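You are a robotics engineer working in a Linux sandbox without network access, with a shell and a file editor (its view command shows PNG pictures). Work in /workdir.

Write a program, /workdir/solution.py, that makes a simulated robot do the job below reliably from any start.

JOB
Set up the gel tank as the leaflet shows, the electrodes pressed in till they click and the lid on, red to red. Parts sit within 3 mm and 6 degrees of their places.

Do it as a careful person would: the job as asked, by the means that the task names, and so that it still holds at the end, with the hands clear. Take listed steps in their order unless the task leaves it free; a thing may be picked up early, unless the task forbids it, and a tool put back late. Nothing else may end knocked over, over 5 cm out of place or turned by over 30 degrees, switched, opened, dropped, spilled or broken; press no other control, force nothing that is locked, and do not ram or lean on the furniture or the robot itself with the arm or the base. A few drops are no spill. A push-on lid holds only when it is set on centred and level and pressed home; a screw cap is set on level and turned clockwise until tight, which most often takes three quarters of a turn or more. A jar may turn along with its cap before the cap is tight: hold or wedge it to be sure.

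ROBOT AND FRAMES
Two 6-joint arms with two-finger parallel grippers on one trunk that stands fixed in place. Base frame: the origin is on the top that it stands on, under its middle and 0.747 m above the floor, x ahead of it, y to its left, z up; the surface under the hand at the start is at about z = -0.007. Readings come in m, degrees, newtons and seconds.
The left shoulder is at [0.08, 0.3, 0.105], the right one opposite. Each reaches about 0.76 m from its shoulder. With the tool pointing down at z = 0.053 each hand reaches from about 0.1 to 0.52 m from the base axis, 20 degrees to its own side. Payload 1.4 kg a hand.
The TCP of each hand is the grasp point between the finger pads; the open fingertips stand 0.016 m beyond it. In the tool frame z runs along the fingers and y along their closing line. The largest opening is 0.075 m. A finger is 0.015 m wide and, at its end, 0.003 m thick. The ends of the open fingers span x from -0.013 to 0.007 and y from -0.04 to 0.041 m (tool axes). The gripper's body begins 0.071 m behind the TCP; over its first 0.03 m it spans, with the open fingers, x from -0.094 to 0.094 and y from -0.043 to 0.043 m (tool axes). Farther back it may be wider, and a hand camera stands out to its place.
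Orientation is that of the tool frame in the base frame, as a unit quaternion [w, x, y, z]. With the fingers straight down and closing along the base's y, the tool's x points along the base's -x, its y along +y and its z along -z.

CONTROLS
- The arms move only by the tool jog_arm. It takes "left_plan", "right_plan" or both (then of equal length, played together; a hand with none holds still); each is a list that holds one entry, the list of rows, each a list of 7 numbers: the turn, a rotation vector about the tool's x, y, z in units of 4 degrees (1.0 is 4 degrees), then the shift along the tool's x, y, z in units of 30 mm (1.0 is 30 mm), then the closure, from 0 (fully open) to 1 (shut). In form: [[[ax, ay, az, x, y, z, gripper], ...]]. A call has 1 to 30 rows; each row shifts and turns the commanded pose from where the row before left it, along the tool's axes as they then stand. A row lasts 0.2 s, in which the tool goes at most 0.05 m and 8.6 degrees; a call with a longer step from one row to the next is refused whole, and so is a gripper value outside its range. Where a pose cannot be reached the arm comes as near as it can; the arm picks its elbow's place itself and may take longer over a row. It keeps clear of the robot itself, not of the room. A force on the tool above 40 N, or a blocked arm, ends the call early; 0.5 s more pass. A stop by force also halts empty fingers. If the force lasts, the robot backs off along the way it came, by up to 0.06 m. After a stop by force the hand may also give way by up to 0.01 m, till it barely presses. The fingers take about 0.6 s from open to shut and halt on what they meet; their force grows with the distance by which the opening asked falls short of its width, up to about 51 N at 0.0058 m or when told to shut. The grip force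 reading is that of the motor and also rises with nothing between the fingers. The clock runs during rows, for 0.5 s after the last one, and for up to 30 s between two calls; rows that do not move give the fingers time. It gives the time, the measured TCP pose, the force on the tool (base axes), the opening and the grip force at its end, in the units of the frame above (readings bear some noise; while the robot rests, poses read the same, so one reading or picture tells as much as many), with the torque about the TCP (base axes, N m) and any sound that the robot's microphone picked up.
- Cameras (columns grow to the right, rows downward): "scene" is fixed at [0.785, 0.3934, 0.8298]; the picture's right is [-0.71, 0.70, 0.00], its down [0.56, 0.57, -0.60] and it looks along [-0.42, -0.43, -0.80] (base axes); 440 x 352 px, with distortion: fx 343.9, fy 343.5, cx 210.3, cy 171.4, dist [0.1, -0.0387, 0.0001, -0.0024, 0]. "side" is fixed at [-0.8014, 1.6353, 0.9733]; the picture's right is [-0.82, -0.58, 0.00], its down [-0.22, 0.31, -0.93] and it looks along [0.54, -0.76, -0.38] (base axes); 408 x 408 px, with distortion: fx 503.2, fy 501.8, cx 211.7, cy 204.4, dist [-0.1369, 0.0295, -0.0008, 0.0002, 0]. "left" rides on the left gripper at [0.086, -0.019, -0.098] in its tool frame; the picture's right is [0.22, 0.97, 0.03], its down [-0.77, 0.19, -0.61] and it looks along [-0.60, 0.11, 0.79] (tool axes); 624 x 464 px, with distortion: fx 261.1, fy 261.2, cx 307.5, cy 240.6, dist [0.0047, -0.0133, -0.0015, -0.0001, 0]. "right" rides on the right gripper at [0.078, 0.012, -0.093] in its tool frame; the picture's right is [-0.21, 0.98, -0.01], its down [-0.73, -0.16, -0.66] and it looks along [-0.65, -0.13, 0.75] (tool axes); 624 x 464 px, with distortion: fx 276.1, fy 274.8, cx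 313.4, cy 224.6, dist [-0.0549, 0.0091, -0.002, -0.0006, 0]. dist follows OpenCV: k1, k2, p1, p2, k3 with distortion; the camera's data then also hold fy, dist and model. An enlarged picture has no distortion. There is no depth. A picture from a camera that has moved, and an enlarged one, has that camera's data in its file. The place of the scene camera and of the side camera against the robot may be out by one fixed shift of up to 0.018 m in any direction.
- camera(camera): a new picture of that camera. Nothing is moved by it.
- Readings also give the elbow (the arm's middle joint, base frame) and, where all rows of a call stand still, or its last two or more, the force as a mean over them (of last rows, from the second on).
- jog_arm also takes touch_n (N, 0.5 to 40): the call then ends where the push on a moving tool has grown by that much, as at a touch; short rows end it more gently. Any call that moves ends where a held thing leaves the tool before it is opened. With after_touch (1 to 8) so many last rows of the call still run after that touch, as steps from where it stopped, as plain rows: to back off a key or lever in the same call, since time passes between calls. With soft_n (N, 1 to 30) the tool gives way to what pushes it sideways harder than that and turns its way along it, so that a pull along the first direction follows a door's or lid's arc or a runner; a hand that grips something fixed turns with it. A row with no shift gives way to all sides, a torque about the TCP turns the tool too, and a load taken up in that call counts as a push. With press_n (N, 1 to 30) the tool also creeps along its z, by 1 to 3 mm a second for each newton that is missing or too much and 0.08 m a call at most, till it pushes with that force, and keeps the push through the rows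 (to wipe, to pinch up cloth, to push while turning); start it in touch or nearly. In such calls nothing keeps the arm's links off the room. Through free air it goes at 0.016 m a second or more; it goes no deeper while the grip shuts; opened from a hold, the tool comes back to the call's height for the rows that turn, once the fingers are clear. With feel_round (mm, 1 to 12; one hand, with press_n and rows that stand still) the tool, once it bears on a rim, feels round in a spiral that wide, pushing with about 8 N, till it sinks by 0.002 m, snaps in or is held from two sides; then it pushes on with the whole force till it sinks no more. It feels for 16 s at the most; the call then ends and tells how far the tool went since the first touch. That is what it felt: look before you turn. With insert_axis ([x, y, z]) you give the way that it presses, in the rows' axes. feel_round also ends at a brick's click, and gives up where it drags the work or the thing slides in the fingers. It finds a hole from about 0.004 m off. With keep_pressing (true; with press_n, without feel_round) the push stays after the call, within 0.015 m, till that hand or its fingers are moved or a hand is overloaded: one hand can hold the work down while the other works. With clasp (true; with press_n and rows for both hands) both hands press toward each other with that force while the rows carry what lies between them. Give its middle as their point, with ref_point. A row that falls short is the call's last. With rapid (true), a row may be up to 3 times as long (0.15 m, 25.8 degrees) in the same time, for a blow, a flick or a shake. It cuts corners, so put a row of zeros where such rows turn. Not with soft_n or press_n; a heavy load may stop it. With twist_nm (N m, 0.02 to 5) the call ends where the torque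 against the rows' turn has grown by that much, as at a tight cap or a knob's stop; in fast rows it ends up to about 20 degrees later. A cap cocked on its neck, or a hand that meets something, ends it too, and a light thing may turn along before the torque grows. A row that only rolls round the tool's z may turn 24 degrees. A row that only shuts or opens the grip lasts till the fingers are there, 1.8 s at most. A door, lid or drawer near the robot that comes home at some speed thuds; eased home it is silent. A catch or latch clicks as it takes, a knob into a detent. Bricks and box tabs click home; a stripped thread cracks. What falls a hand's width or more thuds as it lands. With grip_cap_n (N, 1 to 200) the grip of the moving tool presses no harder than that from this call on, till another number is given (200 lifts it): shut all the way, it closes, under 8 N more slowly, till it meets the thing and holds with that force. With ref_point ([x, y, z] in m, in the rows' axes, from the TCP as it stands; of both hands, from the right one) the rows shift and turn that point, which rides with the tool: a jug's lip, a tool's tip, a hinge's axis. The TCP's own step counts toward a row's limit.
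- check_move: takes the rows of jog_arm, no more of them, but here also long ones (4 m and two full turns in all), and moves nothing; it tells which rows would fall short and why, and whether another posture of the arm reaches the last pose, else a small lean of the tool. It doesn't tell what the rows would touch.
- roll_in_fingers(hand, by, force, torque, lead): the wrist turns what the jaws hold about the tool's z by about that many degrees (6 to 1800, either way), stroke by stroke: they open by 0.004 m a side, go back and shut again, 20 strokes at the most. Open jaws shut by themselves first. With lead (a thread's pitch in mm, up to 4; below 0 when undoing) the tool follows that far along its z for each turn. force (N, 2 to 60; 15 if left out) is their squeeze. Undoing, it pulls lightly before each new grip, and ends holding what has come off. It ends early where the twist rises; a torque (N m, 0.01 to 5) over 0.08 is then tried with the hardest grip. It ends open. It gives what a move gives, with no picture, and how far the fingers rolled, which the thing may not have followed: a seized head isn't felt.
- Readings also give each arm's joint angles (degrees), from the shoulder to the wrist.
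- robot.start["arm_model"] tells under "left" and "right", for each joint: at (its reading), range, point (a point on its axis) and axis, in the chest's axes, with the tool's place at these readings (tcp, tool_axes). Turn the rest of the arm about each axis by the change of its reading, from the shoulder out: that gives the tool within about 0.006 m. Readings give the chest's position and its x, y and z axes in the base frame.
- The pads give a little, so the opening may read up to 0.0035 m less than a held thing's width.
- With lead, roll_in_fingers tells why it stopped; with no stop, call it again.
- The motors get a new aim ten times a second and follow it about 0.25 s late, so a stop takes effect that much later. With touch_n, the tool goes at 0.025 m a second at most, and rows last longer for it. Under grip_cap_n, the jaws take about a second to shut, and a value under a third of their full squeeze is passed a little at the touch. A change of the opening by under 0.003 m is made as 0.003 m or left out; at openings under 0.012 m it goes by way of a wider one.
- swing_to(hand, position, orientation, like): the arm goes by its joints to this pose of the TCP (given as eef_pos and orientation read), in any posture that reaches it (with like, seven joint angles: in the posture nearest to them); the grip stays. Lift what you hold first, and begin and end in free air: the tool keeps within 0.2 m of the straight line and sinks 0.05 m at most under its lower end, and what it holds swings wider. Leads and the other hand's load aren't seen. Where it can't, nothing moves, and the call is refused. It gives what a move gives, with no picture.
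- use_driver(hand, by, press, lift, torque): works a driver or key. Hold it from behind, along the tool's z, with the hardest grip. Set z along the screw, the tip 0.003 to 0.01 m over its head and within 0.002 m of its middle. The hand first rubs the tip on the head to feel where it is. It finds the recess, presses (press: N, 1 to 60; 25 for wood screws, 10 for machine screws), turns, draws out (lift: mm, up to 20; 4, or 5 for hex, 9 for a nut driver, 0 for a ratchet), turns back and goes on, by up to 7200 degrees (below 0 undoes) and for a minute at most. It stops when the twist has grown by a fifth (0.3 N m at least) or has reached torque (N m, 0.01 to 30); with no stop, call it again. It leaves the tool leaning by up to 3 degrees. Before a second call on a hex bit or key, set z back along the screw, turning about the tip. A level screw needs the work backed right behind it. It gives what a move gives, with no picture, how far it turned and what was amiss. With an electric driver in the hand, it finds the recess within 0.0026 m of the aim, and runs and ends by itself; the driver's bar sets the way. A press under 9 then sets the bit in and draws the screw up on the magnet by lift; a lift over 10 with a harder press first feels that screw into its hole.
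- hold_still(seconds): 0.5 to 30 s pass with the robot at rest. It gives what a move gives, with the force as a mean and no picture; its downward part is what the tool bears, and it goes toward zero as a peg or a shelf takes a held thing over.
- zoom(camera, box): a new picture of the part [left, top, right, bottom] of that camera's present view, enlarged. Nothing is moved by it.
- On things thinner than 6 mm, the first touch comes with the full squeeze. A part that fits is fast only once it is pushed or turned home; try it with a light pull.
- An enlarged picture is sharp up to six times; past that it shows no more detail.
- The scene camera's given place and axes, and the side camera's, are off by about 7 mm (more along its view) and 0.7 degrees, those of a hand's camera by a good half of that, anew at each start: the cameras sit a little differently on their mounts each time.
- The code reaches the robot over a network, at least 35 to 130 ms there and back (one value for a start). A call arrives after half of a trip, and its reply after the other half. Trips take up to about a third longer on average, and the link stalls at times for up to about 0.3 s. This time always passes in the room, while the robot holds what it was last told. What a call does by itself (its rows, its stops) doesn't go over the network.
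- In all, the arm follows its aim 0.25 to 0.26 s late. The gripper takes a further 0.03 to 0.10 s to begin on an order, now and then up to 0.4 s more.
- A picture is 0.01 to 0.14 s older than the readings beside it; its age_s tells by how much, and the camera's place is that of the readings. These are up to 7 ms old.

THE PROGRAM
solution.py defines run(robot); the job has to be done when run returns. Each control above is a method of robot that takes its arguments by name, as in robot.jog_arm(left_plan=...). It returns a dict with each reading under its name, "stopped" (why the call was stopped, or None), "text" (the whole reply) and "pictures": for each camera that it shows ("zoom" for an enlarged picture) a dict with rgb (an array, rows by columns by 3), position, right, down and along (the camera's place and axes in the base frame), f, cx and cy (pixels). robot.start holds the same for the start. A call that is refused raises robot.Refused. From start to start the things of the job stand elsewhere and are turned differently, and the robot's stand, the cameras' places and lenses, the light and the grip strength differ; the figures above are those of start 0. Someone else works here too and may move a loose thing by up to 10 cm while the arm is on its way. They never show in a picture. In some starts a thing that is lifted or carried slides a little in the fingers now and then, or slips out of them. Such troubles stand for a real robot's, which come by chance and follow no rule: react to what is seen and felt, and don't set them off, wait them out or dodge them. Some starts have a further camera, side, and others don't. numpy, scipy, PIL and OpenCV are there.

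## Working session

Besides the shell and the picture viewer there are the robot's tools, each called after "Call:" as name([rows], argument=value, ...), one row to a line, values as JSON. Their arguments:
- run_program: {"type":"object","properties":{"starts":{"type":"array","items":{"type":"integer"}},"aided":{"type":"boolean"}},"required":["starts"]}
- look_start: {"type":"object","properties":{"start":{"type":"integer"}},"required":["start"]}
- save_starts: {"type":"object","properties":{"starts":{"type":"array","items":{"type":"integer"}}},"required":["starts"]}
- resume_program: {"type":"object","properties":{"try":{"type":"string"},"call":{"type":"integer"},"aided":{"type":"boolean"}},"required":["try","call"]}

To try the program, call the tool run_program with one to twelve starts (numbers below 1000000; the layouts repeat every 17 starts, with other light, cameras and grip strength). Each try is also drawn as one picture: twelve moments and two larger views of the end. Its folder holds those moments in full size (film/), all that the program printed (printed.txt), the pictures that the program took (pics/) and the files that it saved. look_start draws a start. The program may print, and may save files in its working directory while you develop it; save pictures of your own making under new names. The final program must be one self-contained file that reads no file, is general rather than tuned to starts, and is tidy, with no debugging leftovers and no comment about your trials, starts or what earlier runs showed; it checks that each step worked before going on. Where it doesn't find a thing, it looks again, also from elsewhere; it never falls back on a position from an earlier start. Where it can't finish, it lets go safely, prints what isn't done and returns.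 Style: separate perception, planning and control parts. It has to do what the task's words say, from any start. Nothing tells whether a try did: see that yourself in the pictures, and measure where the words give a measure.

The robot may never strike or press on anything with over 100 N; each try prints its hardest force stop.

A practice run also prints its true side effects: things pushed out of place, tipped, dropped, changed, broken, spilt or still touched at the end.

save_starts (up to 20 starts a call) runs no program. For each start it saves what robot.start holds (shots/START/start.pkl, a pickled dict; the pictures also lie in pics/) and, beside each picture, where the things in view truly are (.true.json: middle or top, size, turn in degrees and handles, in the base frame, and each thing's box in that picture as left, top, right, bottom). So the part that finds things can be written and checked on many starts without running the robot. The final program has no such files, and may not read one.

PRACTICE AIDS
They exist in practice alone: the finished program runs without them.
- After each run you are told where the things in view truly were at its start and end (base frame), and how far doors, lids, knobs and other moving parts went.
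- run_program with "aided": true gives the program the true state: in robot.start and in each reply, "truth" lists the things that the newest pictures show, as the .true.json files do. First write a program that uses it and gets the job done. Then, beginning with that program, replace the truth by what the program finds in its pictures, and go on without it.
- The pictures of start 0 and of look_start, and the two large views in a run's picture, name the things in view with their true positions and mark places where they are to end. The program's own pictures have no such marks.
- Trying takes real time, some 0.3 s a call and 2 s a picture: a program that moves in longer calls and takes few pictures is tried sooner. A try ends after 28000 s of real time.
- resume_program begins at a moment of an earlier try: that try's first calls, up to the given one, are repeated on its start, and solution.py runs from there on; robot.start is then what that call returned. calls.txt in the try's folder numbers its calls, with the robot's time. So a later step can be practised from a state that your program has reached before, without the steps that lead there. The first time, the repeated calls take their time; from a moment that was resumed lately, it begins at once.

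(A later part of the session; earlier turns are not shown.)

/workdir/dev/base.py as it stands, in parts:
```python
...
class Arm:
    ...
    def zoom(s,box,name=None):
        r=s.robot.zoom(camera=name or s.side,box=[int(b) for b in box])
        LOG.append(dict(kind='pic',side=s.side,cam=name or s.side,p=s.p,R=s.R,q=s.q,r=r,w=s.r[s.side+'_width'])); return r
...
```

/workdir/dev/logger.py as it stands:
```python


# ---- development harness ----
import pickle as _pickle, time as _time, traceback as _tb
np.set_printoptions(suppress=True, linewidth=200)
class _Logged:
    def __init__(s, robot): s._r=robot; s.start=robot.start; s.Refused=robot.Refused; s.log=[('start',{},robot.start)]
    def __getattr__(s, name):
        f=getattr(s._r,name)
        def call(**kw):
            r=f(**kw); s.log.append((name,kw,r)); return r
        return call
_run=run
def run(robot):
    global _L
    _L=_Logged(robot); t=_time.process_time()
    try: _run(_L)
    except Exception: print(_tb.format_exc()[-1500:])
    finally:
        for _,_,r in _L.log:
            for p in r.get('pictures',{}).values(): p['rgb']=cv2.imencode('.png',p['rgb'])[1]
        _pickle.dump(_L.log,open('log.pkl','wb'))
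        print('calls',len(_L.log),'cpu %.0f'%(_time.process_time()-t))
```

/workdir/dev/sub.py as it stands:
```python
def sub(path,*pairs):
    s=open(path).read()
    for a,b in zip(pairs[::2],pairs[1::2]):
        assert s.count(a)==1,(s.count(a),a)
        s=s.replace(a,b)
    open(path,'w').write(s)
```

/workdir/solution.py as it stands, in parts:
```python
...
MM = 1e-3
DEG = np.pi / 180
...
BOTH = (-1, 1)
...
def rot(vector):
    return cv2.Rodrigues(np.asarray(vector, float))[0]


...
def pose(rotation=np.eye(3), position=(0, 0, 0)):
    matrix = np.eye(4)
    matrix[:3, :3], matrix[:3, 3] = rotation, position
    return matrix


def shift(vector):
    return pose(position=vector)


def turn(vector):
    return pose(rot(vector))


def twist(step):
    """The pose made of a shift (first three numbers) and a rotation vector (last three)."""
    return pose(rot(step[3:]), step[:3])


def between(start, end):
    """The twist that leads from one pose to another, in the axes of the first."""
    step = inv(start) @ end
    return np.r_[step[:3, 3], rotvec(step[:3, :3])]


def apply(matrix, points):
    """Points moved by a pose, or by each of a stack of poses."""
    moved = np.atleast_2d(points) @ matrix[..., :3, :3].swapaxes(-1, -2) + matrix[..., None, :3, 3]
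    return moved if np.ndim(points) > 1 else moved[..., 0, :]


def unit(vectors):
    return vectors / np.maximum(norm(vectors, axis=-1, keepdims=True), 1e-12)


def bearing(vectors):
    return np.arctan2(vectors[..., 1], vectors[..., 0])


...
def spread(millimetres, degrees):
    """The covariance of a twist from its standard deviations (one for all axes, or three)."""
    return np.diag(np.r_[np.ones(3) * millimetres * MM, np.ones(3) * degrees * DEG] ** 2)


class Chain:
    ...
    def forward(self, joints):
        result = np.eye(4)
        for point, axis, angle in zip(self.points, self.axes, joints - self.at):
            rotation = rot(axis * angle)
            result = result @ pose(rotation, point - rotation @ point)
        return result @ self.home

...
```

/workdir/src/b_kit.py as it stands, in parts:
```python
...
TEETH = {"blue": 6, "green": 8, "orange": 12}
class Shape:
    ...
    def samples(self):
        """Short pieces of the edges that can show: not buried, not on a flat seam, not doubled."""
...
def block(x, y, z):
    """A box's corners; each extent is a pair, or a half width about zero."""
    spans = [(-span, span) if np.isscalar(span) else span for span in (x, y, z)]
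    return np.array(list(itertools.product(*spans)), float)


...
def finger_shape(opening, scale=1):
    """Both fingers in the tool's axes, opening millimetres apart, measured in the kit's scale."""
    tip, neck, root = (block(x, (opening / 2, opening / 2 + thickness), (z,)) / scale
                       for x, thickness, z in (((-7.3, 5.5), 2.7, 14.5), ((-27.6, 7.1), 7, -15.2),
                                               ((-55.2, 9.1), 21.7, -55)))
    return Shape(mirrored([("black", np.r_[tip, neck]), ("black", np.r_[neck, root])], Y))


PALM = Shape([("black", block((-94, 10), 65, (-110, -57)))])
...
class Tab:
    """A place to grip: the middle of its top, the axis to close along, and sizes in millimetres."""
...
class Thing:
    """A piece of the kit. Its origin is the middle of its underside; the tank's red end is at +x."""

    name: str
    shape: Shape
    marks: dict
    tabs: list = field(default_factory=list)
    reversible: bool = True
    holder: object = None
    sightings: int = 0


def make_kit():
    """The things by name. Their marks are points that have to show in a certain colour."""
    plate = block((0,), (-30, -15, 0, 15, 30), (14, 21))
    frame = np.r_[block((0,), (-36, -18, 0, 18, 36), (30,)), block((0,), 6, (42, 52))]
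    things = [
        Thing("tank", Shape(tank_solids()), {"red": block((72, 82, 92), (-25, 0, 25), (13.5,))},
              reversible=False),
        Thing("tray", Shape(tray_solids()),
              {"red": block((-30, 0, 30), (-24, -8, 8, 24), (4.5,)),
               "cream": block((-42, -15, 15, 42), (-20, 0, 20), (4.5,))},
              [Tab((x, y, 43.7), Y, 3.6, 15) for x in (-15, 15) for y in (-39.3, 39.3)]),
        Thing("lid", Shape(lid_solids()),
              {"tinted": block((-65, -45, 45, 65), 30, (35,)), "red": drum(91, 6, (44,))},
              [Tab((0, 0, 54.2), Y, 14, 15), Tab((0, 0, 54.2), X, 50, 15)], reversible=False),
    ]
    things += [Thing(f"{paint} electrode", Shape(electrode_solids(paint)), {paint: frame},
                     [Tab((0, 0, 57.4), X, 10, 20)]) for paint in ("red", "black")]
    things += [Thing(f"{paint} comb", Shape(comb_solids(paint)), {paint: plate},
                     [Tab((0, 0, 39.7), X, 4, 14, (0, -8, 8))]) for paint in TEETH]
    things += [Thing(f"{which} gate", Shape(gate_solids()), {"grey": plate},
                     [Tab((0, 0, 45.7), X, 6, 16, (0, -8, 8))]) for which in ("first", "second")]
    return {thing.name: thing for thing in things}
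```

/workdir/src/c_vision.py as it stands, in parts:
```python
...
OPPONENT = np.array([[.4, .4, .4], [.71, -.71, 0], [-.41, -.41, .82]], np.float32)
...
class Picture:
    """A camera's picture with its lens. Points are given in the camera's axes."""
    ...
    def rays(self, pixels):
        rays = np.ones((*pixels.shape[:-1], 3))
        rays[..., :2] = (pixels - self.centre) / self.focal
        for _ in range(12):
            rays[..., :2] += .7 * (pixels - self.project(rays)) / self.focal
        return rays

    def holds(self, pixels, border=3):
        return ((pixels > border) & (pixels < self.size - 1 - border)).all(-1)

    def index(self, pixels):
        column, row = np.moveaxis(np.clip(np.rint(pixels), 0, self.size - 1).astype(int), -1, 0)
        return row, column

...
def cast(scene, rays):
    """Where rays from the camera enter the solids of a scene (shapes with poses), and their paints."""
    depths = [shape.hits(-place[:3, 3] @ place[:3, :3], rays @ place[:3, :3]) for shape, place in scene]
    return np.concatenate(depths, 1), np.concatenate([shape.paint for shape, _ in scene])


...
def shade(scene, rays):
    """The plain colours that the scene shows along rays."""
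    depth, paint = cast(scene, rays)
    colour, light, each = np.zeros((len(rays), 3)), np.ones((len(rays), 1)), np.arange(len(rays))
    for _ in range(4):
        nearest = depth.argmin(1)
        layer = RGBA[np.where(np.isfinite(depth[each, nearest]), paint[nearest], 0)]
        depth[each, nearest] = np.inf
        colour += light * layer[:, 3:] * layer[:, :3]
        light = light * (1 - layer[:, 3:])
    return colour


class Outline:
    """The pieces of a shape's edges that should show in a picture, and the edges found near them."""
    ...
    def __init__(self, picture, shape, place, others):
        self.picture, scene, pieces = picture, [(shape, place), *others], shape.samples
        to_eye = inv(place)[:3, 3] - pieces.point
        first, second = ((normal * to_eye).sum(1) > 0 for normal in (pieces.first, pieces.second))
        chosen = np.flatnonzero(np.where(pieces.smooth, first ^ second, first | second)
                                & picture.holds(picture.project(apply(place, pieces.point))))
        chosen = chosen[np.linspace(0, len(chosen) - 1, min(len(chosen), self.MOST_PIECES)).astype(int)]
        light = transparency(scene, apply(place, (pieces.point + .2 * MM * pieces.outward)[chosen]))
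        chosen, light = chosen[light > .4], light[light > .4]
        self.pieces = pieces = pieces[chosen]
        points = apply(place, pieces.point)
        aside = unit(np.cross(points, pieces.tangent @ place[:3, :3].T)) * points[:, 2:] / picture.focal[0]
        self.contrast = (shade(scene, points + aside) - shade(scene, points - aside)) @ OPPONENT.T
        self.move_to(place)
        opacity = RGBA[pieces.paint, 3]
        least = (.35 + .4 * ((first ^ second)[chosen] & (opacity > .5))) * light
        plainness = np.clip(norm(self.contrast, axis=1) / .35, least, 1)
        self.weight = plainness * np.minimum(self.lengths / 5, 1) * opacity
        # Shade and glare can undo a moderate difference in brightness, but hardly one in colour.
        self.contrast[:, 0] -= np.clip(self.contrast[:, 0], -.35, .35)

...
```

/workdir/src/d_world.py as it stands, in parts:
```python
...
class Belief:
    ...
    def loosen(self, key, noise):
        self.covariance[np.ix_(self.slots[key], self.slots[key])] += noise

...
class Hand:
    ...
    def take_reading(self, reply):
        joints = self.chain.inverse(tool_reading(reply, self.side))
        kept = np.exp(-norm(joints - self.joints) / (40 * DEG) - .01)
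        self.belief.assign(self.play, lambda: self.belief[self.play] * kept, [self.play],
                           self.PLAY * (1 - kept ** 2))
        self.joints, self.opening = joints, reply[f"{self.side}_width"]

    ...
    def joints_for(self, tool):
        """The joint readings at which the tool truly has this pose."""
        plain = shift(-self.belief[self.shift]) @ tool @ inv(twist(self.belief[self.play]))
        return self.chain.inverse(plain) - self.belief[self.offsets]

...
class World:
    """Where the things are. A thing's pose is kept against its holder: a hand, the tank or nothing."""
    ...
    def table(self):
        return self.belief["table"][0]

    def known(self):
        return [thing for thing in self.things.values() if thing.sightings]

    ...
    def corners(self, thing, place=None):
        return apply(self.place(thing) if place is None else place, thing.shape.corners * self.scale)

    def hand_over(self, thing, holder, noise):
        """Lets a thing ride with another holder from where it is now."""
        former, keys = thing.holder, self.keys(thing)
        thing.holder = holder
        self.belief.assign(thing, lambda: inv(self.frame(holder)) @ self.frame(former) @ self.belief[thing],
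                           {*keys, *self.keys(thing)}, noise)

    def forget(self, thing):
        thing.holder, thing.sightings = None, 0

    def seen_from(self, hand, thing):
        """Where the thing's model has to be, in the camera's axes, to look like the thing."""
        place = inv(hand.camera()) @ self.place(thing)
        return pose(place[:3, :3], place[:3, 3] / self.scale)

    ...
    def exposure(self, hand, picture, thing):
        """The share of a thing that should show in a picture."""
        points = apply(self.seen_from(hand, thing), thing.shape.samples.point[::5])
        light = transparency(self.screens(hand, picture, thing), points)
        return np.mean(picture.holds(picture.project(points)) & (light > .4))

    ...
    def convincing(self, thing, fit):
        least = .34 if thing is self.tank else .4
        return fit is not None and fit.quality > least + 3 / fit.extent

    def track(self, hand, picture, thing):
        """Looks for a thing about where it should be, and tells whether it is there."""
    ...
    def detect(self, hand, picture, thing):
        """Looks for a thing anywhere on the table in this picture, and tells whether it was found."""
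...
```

```bash
cd /workdir && export OMP_NUM_THREADS=1 && python3 - <<'EOF'
exec(open('dev/sub.py').read())
sub('src/c_vision.py','''    """The plain colours that the scene shows along rays."""
    depth, paint = cast(scene, rays)
''','''    """The plain colours that the scene shows along rays, and how far off its nearest surface is."""
    depth, paint = cast(scene, rays)
    distance = np.minimum(depth.min(1) * norm(rays, axis=1), 1)
''','''    return colour


class Outline''','''    return colour, distance


class Outline''','''        self.contrast = (shade(scene, points + aside) - shade(scene, points - aside)) @ OPPONENT.T
''','''        (left, left_depth), (right, right_depth) = shade(scene, points + aside), shade(scene, points - aside)
        self.contrast = (left - right) @ OPPONENT.T
''','((first ^ second)[chosen] & (opacity > .5))','((abs(left_depth - right_depth) > 12 * MM) & (opacity > .5))')
sub('src/b_kit.py','''    reversible: bool = True
''','''    reversible: bool = True
    least_quality: float = .27
''','''              reversible=False),
        Thing("tray"''','''              reversible=False, least_quality=.3),
        Thing("tray"''','''[Tab((0, 0, 57.4), X, 10, 20)]) for paint''','''[Tab((0, 0, 57.4), X, 10, 20)], least_quality=.38) for paint''',
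'''[Tab((0, 0, 45.7), X, 6, 16, (0, -8, 8))]) for which''','''[Tab((0, 0, 45.7), X, 6, 16, (0, -8, 8))], least_quality=.34)
               for which''')
sub('src/d_world.py','''        least = .34 if thing is self.tank else .4
        return fit is not None and fit.quality > least + 3 / fit.extent''','''        return fit is not None and fit.quality > thing.least_quality + 3 / fit.extent''')
EOF
cat > src/f_planning.py <<'EOF'


# ==================================================================================================
# Planning
# ==================================================================================================

FINGERTIP = 15 * MM
SAFE_MARGIN = 3 * DEG
CARRY_HEIGHT = 100 * MM
HALF_TURN = turn(np.pi * Z)


@dataclass
class Step:
    """A part, its seat in the tank's axes (millimetres), the height over the seat at which it may
    first touch (millimetres), and the push that takes it home (newtons)."""

    thing: Thing
    seat: tuple
    entry: float
    push: float = 0


def assembly_steps(things, combs):
    """The leaflet's steps, given the combs' colours from the black end to the red end."""
    return [
        Step(things["red electrode"], (91.8, 0, 13.5), 37, 28),
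        Step(things["black electrode"], (-91.8, 0, 13.5), 37, 28),
        Step(things["tray"], (0, 0, 25.6), 25),
        Step(things["first gate"], (-57.6, 0, 25.6), 25),
        Step(things["second gate"], (57.6, 0, 25.6), 25),
        *[Step(things[f"{colour} comb"], (x, 0, 31), 11) for colour, x in zip(combs, (-30, 0, 30))],
        Step(things["lid"], (0, 0, 43.8), 11, 28),
    ]


@dataclass
class Grip:
    """A hand, the tool's pose in the part's axes, the tab it takes, and the opening to come with."""

    hand: Hand
    tool: np.ndarray
    tab: Tab
    opening: float = 0


def raised(place, height):
    return shift(height * Z) @ place


def pointing_down(position, heading):
    return shift(position) @ turn(heading * Z) @ turn(np.pi * Y)


def within_reach(hand, tool):
    """The pose, leant outwards as little as the arm needs to reach it; None if nothing helps."""
    axis = unit(np.cross(tool[:3, 3] - hand.chain.foot, Z))
    for lean in np.arange(0, 46, 1.5) * DEG:
        leant = pose(rot(axis * lean) @ tool[:3, :3], tool[:3, 3])
        if hand.margin(leant) > SAFE_MARGIN:
            return leant
    return None


def straight_line(start, end, step):
    """Poses along the straight way, without the start."""
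    change = between(start, end)
    count = int(max(norm(change[:3]) / step, norm(change[3:]) / (5 * DEG))) + 1
    return [start @ twist(change * (i + 1) / count) for i in range(count)]


class Planner:
    """Chooses grips, viewpoints and ways from what the world holds."""

    def __init__(self, world):
        self.world = world

    def seat(self, step, turned=False):
        place = self.world.place(self.world.tank) @ shift(np.array(step.seat) * MM * self.world.scale)
        return place @ HALF_TURN if turned else place

    def seats(self, step):
        return [self.seat(step, turned) for turned in (False, True)[:1 + step.thing.reversible]]

    def grips(self, thing):
        """Every way to take a part by a tab, with what it costs to lean or to grip off centre."""
        for tab, way in itertools.product(thing.tabs, BOTH):
            level = np.transpose([np.cross(way * tab.closing, -Z), way * tab.closing, -Z])
            for slide, lean in itertools.product(tab.slides, range(-30, 31, 6)):
                tips = (tab.top + slide * level[:, 0] - tab.depth * Z) * MM * self.world.scale
                tool = pose(level @ rot(lean * DEG * Y), tips) @ shift((2 * MM, 0, -FINGERTIP))
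                for hand in self.world.hands.values():
                    yield Grip(hand, tool, tab), (lean / 15) ** 2 + abs(slide) / 16

    def room(self, grip, thing, tool, opening):
        """The least distance between the hand in this pose and the table or the other things."""
        world = self.world
        camera = apply(world.belief[grip.hand.mount], block(22, 22, (-25, 2)) * MM)
        fingers = finger_shape(round(opening / MM)).samples.point
        points = apply(tool, np.r_[fingers, PALM.samples.point, camera])
        gaps = [other.shape.gaps(apply(inv(world.place(other)), points) / world.scale).min()
                for other in world.known() if other is not thing]
        return min([points[:, 2].min() - world.table + 3 * MM, *gaps])

    def fit_opening(self, grip, thing, place):
        """Sets the opening that leaves the fingers the most leeway, and returns that leeway."""
        def leeway(gap):
            return min(gap, self.room(grip, thing, place @ grip.tool, grip.tab.thickness * MM + 2 * gap))
        best, gap = max((leeway(gap), gap) for gap in np.array([3, 4, 5, 7]) * MM)
        grip.opening = grip.tab.thickness * MM + 2 * gap
        return best

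    @staticmethod
    def strain(grip, place, rise):
        """What it costs the arm to hold the part here and straight above; infinite out of reach."""
        margin = min(grip.hand.margin(raised(place, height) @ grip.tool) for height in (0, rise))
        distance = norm(place[:3, 3] - grip.hand.chain.foot)
        return (8 * DEG / margin) ** 2 + 2 * distance if margin > SAFE_MARGIN else np.inf

    def transfer(self, thing, start, goals, rise):
        """The best grip to take a part at start and set it at one of the goals, with that goal's index."""
        options = []
        for grip, cost in self.grips(thing):
            cost += self.strain(grip, start, 30 * MM)
            if np.isfinite(cost):
                options += [(cost + self.strain(grip, goal, rise), grip, k) for k, goal in enumerate(goals)]
        best, choice = np.inf, None
        for cost, grip, k in sorted(options, key=lambda option: option[0]):
            if cost >= best:
                break
            leeway = min(self.fit_opening(grip, thing, start),
                         self.room(grip, thing, goals[k] @ grip.tool, grip.opening) + 3 * MM)
            cost += (6 * MM / (leeway + MM)) ** 2 if leeway > -.5 * MM else np.inf
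            if cost < best:
                best, choice = cost, (grip, k)
        return choice

    def lowest_point(self, hand, tool):
        """The height of the lowest point of the fingers and their load in this pose."""
        world = self.world
        load = [world.corners(thing, world.belief[thing]) for thing in world.known() if thing.holder is hand]
        return apply(tool, np.concatenate([hand.fingers().corners, *load]))[:, 2].min()

    def aloft(self, hand, tool):
        """A reachable pose over this one in which the hand and its load clear the whole kit."""
        for _ in range(3):
            lift = max(0, self.world.table + CARRY_HEIGHT - self.lowest_point(hand, tool))
            higher = within_reach(hand, raised(tool, lift))
            tool = tool if higher is None else higher
        return tool

    def way(self, hand, goal):
        """Poses that lead up, across in an arc of the joints, and down to the goal."""
        start = hand.tool()
        first, last = self.aloft(hand, start), self.aloft(hand, goal)
        joints, change = hand.joints_for(first), hand.joints_for(last) - hand.joints_for(first)
        count = int(max(abs(change[:3]).max() / (3.5 * DEG), abs(change[3:]).max() / (5.5 * DEG))) + 1
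        arc = []
        for share in np.arange(1, count + 1) / count:
            shares = [np.sin(share * np.pi / 2)] * 5 + [share ** 1.5] if abs(change[5]) > 2 else share
            arc.append(self.aloft(hand, hand.tool(joints + change * shares)))
        poses = straight_line(start, first, 20 * MM) + arc + straight_line(last, goal, 20 * MM)
        return [tool for tool in poses[:-1] if hand.margin(tool) > 0] + [goal]

    def viewpoint(self, hand, spot, turned=0):
        """A pose from which the hand's camera looks down on a spot of the table; None if too far."""
        offset = np.r_[spot[:2], 0] - hand.chain.foot
        position = hand.chain.foot + unit(offset) * np.clip(norm(offset) + .02, .2, .45)
        if norm(offset) > .62:
            return None
        return within_reach(hand, pointing_down(position + (self.world.table + .125) * Z,
                                                bearing(offset) / 2 + turned))

    def parking(self, hand):
        """A pose out of the other arm's way, high over the table."""
        return within_reach(hand, pointing_down(hand.chain.foot + (.2, 0, .2), 0))
EOF
cat > src/g_control.py <<'EOF'


# ==================================================================================================
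# Control
# ==================================================================================================

class Setback(Exception):
    """A step went wrong in a way that another try may mend."""


class Arm:
    """Moves one arm to true poses. The command is led beyond the joints' friction in the way that
    each has to turn; whatever else keeps the joints off their command is learnt as a bias."""

    FRICTION = np.radians([.22, .22, .28, .2, .25, .25])
    WIDEST = 75 * MM

    def __init__(self, robot, hand):
        self.robot, self.hand = robot, hand
        self.aim = hand.joints
        self.lead, self.bias = np.zeros(6), np.zeros(6)
        self.closure = 0.
        self.reply = robot.start

    def _rows(self, aims):
        rows, at = [], self.hand.chain.forward(self.aim)
        for aim in aims:
            for tool in straight_line(at, self.hand.chain.forward(aim), 45 * MM, 8 * DEG):
                step, at = between(at, tool), tool
                rows.append([*step[3:] / (4 * DEG), *step[:3] / (30 * MM), self.closure])
        return np.array(rows).tolist()

    def _play(self, aims, **options):
        """Commands these joint angles in turn, and tells why the arm stopped early, if it did."""
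        rows, self.aim = self._rows(aims), aims[-1]
        for first in range(0, len(rows), 30):
            self.reply = self.robot.jog_arm(**{f"{self.hand.side}_plan": [rows[first:first + 30]]}, **options)
            self.hand.take_reading(self.reply)
            if self.reply["stopped"] or "press_n" in options:
                self.aim = self.hand.joints
                break
        return self.reply["stopped"]

    def follow(self, poses, touching=False, **options):
        aims, at = [], self.hand.joints
        for joints in map(self.hand.joints_for, poses):
            self.lead = np.clip(self.lead + 3 * (joints - at), -self.FRICTION, self.FRICTION)
            aims.append(joints + self.lead + self.bias)
            at = joints
        stopped = self._play(aims + aims[-1:], **options)
        lag = self.aim - self.hand.joints
        self.lead = np.clip(lag - self.bias, -self.FRICTION, self.FRICTION)
        if stopped and not touching:
            raise Setback(f"the {self.hand.side} arm was stopped: {stopped}")
        if not touching:
            self.bias = np.clip(lag - self.lead, -3 * DEG, 3 * DEG)
            self.aim = self.hand.joints + self.lead + self.bias
        return stopped

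    def glide(self, goal, step=12 * MM, **options):
        return self.follow(straight_line(self.hand.tool(), goal, step), **options)

    def is_at(self, goal, tolerance):
        """Whether the tool is within the tolerance sideways, and nearly so in height and angle."""
        error = between(goal, self.hand.tool())
        sideways = goal[:3, :3] @ (error[:3] + np.cross(error[3:], 30 * MM * Z))
        return norm(sideways * [1, 1, .35]) < tolerance and norm(error[3:]) * 70 * MM < tolerance

    def settle(self, goal, tolerance=.6 * MM):
        for _ in range(6):
            if self.is_at(goal, tolerance):
                break
            self.glide(goal)

    def set_opening(self, opening):
        self.closure = float(np.clip(1 - opening / self.WIDEST, 0, 1))
        self._play([self.aim] * 3)

    def press(self, force, seconds, **options):
        """Pushes straight down."""
        axis = (-self.hand.chain.forward(self.aim)[:3, :3].T @ rot(np.zeros(3)) @ Z).tolist()
        axis = (-self.hand.tool()[2, :3]).tolist()
        self._play([self.aim] * round(seconds / .2), press_n=force, insert_axis=axis, **options)


class Assembly:
    """Carries out the steps, looking before and after each move that matters."""

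    SURVEY = {"right": [(.28, -.15), (.34, -.36), (.45, -.3), (.4, -.48), (.26, -.42)],
              "left": [(.28, .06), (.27, -.07), (.35, .05)]}

    def __init__(self, robot):
        self.robot = robot
        self.world = World(robot.start)
        self.planner = Planner(self.world)
        self.arms = {hand: Arm(robot, hand) for hand in self.world.hands.values()}
        self.parked = set()

    def park(self, hand):
        if hand not in self.parked:
            self.arms[hand].follow(self.planner.way(hand, self.planner.parking(hand)))
            self.parked.add(hand)

    def travel(self, hand, goal):
        for other in self.arms:
            if other is not hand:
                self.park(other)
        self.parked.discard(hand)
        self.arms[hand].follow(self.planner.way(hand, goal))

    def look(self, hand):
        """Takes a picture, follows the known things in it and seeks the others."""
        world = self.world
        self.picture = picture = Picture(self.robot.camera(camera=hand.side)["pictures"][hand.side])
        seen = set()
        for thing in world.things.values():
            if thing.sightings and world.track(hand, picture, thing):
                seen.add(thing)
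            elif thing.sightings == 1 and world.exposure(hand, picture, thing) > .7:
                world.forget(thing)
            if not thing.sightings and world.detect(hand, picture, thing):
                seen.add(thing)
        return seen

    def look_closely(self, hand, *things):
        """Enlarges the part of the last picture that shows these things; returns those it finds."""
        world, whole = self.world, self.picture
        boxes = np.concatenate([world.box(hand, whole, thing) for thing in things])
        low, high = np.clip([boxes.min(0) - 10, boxes.max(0) + 10], 0, whole.size)
        half = np.minimum(max((high - low) / whole.size, default=0), 1) * whole.size / 2
        half = np.maximum(half, whole.size / 8)
        middle = np.clip((low + high) / 2, half, whole.size - half)
        box = np.r_[middle - half, middle + half].astype(int).tolist()
        picture = Picture(self.robot.zoom(camera=hand.side, box=box)["pictures"]["zoom"], whole.white)
        return {thing for thing in things if world.track(hand, picture, thing)}

    def survey(self):
        for side, spots in self.SURVEY.items():
            hand = self.world.hands[side]
            for spot in spots:
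                self.travel(hand, self.planner.viewpoint(hand, spot))
                self.look(hand)

    def take(self, thing, grip):
        world, hand, arm = self.world, grip.hand, self.arms[grip.hand]
        arm.closure = 1 - grip.opening / arm.WIDEST
        self.travel(hand, self.planner.aloft(hand, world.place(thing) @ grip.tool @ shift(40 * MM * Y)))
        self.look(hand)
        self.look_closely(hand, thing)
        arm.glide(self.planner.aloft(hand, world.place(thing) @ grip.tool))
        arm.settle(raised(world.place(thing), 28 * MM) @ grip.tool, 1.5 * MM)
        self.look(hand)
        self.look_closely(hand, thing)
        arm.settle(raised(world.place(thing), (grip.tab.depth + 3) * MM) @ grip.tool)
        arm.settle(world.place(thing) @ grip.tool, MM)
        arm.set_opening(0)
        world.hand_over(thing, hand, spread(1.5, 2))
        arm.glide(raised(hand.tool(), 30 * MM), 8 * MM)
        self.look(hand)
        self.look_closely(hand, thing)

    def seat(self, step, grip, turned):
        world, hand, arm, thing = self.world, grip.hand, self.arms[grip.hand], step.thing

        def above(height):
            return raised(self.planner.seat(step, turned), height * MM) @ inv(world.belief[thing])
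        self.travel(hand, self.planner.aloft(hand, above(step.entry)))
        world.belief.loosen(thing, spread(.5, 1))
        self.look(hand)
        arm.settle(above(step.entry + 8), 1.5 * MM)
        for _ in range(3):
            self.look(hand)
            self.look_closely(hand, thing, world.tank)
            if arm.is_at(above(step.entry + 3), .7 * MM):
                break
            arm.settle(above(step.entry + 3))
        arm.glide(above(-2), 4 * MM, touching=True, touch_n=8)
        self.look(hand)
        if step.push:
            arm.press(step.push, 2)
        world.belief.loosen(world.tank, spread((1.5, 1.5, 0), (0, 0, .7)))
        world.hand_over(thing, world.tank, spread(1.5, 1.5))
        arm.set_opening((grip.tab.thickness + 9) * MM)
        arm.glide(raised(hand.tool(), 35 * MM))
        self.look(hand)
        self.look_closely(hand, thing, world.tank)

    def run(self):
        self.survey()
        for step in assembly_steps(self.world.things, list(TEETH)):
            grip, turned = self.planner.transfer(step.thing, self.world.place(step.thing), self.planner.seats(step), (step.entry + 8) * MM)
            self.take(step.thing, grip)
            self.seat(step, grip, turned)
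        for hand in self.arms:
            self.park(hand)


def run(robot):
    Assembly(robot).run()
EOF
python3 - <<'EOF'
exec(open('dev/sub.py').read())
sub('src/f_planning.py','def straight_line(start, end, step):','def straight_line(start, end, step, angle=5 * DEG):','norm(change[3:]) / (5 * DEG))) + 1\n    return [start','norm(change[3:]) / angle)) + 1\n    return [start')
EOF
cat > dev/trace.py <<'EOF'


# ---- development trace ----
_TF=open('trace.txt','w')
def _p(*a): print(len(_L.log)-1,*a,file=_TF,flush=True)
_U=np.array([1e3]*3+[57.3]*3)
def _wrap(cls,name,after=None,before=None):
    f=getattr(cls,name,None)
    if f is None: return
    def g(*a,**k):
        if before: before(*a,**k)
        try: r=f(*a,**k)
        except Exception as e:
            _p('  !',name,repr(e)); raise
        if after: after(r,*a,**k)
        return r
    setattr(cls,name,g)
_Q=[]; _SNAP={}
def _conv(r,s,*a):
    th=[x for x in a if isinstance(x,Thing)][0]; fit=[x for x in a if isinstance(x,Fit)]
    if fit: _Q.append((th.name,fit[0].quality,fit[0].extent))
_wrap(World,'convincing',_conv)
_E={}
def _inn(s,h,th,fit,*a,**k): _E[th.name]=(fit.pull-between(fit.place,s.seen_from(h,th)))*_U
_wrap(World,'take_in',before=_inn)
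def _looked(tag):
    def f(r,s,hand,*a,**k):
        best={}
        for n,q,e in _Q: best[n]=max(best.get(n,(0,0)),(q,e))
        _Q.clear(); ok={t.name for t in r}; W=s.world
        _p('  ',tag,hand.side[0],' '.join(f"{n[:5].strip()}{'+' if n in ok else '-'}{q:.2f}/{e:.0f}"+(f"({norm(_E[n][:3]):.1f},{norm(_E[n][3:]):.1f})" if n in _E else '') for n,(q,e) in best.items())); _E.clear()
        _SNAP[len(_L.log)-1]=dict(side=hand.side,things={t.name:W.seen_from(hand,t) for t in W.known()},places={t.name:W.place(t) for t in W.known()},mount=W.belief[hand.mount],opening=hand.opening,scale=W.scale,tool=hand.tool(),joints=hand.joints,ok=ok)
        _pickle.dump(_SNAP,open('snap.pkl','wb'))
    return f
_wrap(Assembly,'look',_looked('look')); _wrap(Assembly,'look_closely',_looked('zoom'))
def _extra(s): return {k:v for k,v in s.reply.items() if not k.startswith(('left_','right_','chest')) and k not in('t','text','pictures','truth') and v}
def _followed(r,s,poses,*a,**k):
    e=np.kron(np.eye(2),poses[-1][:3,:3])@between(poses[-1],s.hand.tool())*_U
    _p('  move',s.hand.side[0],len(poses),(poses[-1][:3,3]*1e3).round(0),'err',e.round(1),'f',s.reply[s.hand.side+'_wrist_force'],k or '',_extra(s) or '')
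_wrap(Arm,'follow',_followed)
_wrap(Arm,'press',lambda r,s,*a,**k:_p('  press',a,k,(s.hand.tool()[:3,3]*1e3).round(1),'f',s.reply[s.hand.side+'_wrist_force'],_extra(s)))
_wrap(Arm,'set_opening',lambda r,s,*a,**k:_p('  grip',s.hand.opening,s.reply[s.hand.side+'_grip_force'],(s.hand.tool()[:3,3]*1e3).round(1),'f',s.reply[s.hand.side+'_wrist_force'],_extra(s) or ''))
_wrap(Assembly,'take',before=lambda s,th,g,*a,**k:_p('TAKE',th.name,g.hand.side,'lean %.0f'%np.degrees(np.arcsin(g.tool[2,0])),'open %.0f'%(g.opening*1e3),(s.world.place(th)[:3,3]*1e3).round(0)),
      after=lambda r,s,th,g,*a,**k:th.holder is g.hand and _p('  in hand',(between(inv(g.tool),s.world.belief[th])*_U).round(1)))
def _seated(r,s,step,*a,**k):
    if step.thing.sightings: _p('SEATED',step.thing.name,min((between(T,s.world.place(step.thing))*_U for T in s.planner.seats(step)),key=lambda e:abs(e[5])).round(1),'scale %.3f'%s.world.scale)
_wrap(Assembly,'seat',_seated)
EOF
cat > build.sh <<'EOF'
#!/bin/sh
# ./build.sh [final]
cd /workdir; cat src/*.py > solution.py
[ "$1" = final ] || cat dev/trace.py dev/logger.py >> solution.py
python3 -m py_compile solution.py
EOF
chmod +x build.sh; ./build.sh
```

```text
(no output)
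```

Call:
run_program(starts=[24], aided=true)

```text
start 24: the program ran to its end; ended at 334 s after 302 calls; force stops 1, the hardest at 51 N; side effects: the hand isn't clear of gt orange; picture: runs/010_start24/film.png
truly, at the start (base frame, m): gel tray middle [0.47, -0.299, 0.023], turned 50.0 degrees; casting gate middle [0.416, -0.374, 0.024], turned 111.0 degrees; casting gate middle [0.406, -0.421, 0.024], turned 99.0 degrees; blue gel comb middle [0.282, -0.392, 0.025], turned -88.0 degrees; green gel comb middle [0.279, -0.304, 0.025], turned 92.0 degrees; orange gel comb middle [0.281, -0.348, 0.025], turned 92.0 degrees; gel tank lid middle [0.371, 0.119, 0.029], turned 96.0 degrees; black electrode middle [0.263, 0.122, 0.037], turned -88.0 degrees; red electrode middle [0.266, 0.059, 0.037], turned 92.0 degrees; teal lab t-shirt middle [0.31, 0.395, 0.04], its own corners (two of the hem, then the upper outer ends) [[0.348, 0.494, -0.004], [0.331, 0.462, -0.004], [0.266, 0.491, 0.025], [0.28, 0.49, -0.002]], the middle of its top edge [0.29, 0.336, 0.073], 12% lying open; gel tank leaflet middle [0.602, 0.215, 0.127], turned -84.0 degrees; gel tank kit board middle [0.333, -0.123, 0.01], turned -88.0 degrees; gel tank middle [0.279, -0.125, 0.026], turned -88.0 degrees; luer adapter middle [0.403, 0.43, -0.165], turned -88.0 degrees; teal sample box middle [0.276, -0.383, -0.189], turned -88.0 degrees; manifold base middle [0.564, 0.122, -0.15], turned -88.0 degrees
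truly, at the end (base frame, m): gel tray middle [0.279, -0.125, 0.047], turned 92.0 degrees; casting gate middle [0.277, -0.069, 0.048], turned 92.0 degrees; casting gate middle [0.281, -0.18, 0.048], turned 92.0 degrees; blue gel comb middle [0.278, -0.097, 0.05], turned -88.0 degrees; green gel comb middle [0.28, -0.126, 0.05], turned 92.0 degrees; orange gel comb middle [0.28, -0.154, 0.05], turned 92.0 degrees; gel tank lid middle [0.371, 0.119, 0.029], turned 96.0 degrees; black electrode middle [0.275, -0.037, 0.05], turned -88.0 degrees; red electrode middle [0.282, -0.213, 0.049], turned 92.0 degrees; gel tank middle [0.279, -0.125, 0.026], turned -88.0 degrees; gel tank kit board middle [0.333, -0.123, 0.01], turned -88.0 degrees; teal lab t-shirt middle [0.31, 0.395, 0.04], its own corners (two of the hem, then the upper outer ends) [[0.348, 0.494, -0.004], [0.331, 0.462, -0.004], [0.266, 0.49, 0.025], [0.28, 0.489, -0.002]], the middle of its top edge [0.29, 0.336, 0.073], 13% lying open; teal sample box left front ear middle [0.185, -0.273, -0.189], turned to -0.0 degrees (shut 90.0, open 0.0); teal sample box middle [0.276, -0.383, -0.189], turned -88.0 degrees; gel tank leaflet middle [0.602, 0.215, 0.127], turned -84.0 degrees; teal sample box front wall middle [0.191, -0.386, -0.189], turned to -0.0 degrees (shut 90.0, open 0.0)
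truly, parts that move: teal sample box left front ear turns from 90 (shut) to 0 (open) degrees: -0 at the start, -0 to -0 on the way, -0 at the end; teal sample box front wall turns from 90 (shut) to 0 (open) degrees: -0 at the start, -0 to -0 on the way, -0 at the end; teal sample box right front ear turns from 90 (shut) to 0 (open) degrees: -0 at the start, -0 to -0 on the way, -0 at the end; teal sample box inner wall turns from 90 (shut) to 0 (open) degrees: 0 at the start, 0 to 0 on the way, 0 at the end
Traceback (most recent call last):
  File "solution.py", line 1416, in run
    try: _run(_L)
         ~~~~^^^^
  File "solution.py", line 1352, in run
    Assembly(robot).run()
    ~~~~~~~~~~~~~~~~~~~^^
  File "solution.py", line 1344, in run
    grip, turned = self.planner.transfer(step.thing, self.world.place(step.thing), self.planner.seats(step), (step.entry + 8) * MM)
    ^^^^^^^^^^^^
TypeError: cannot unpack non-iterable NoneType object

calls 303 cpu 27
```

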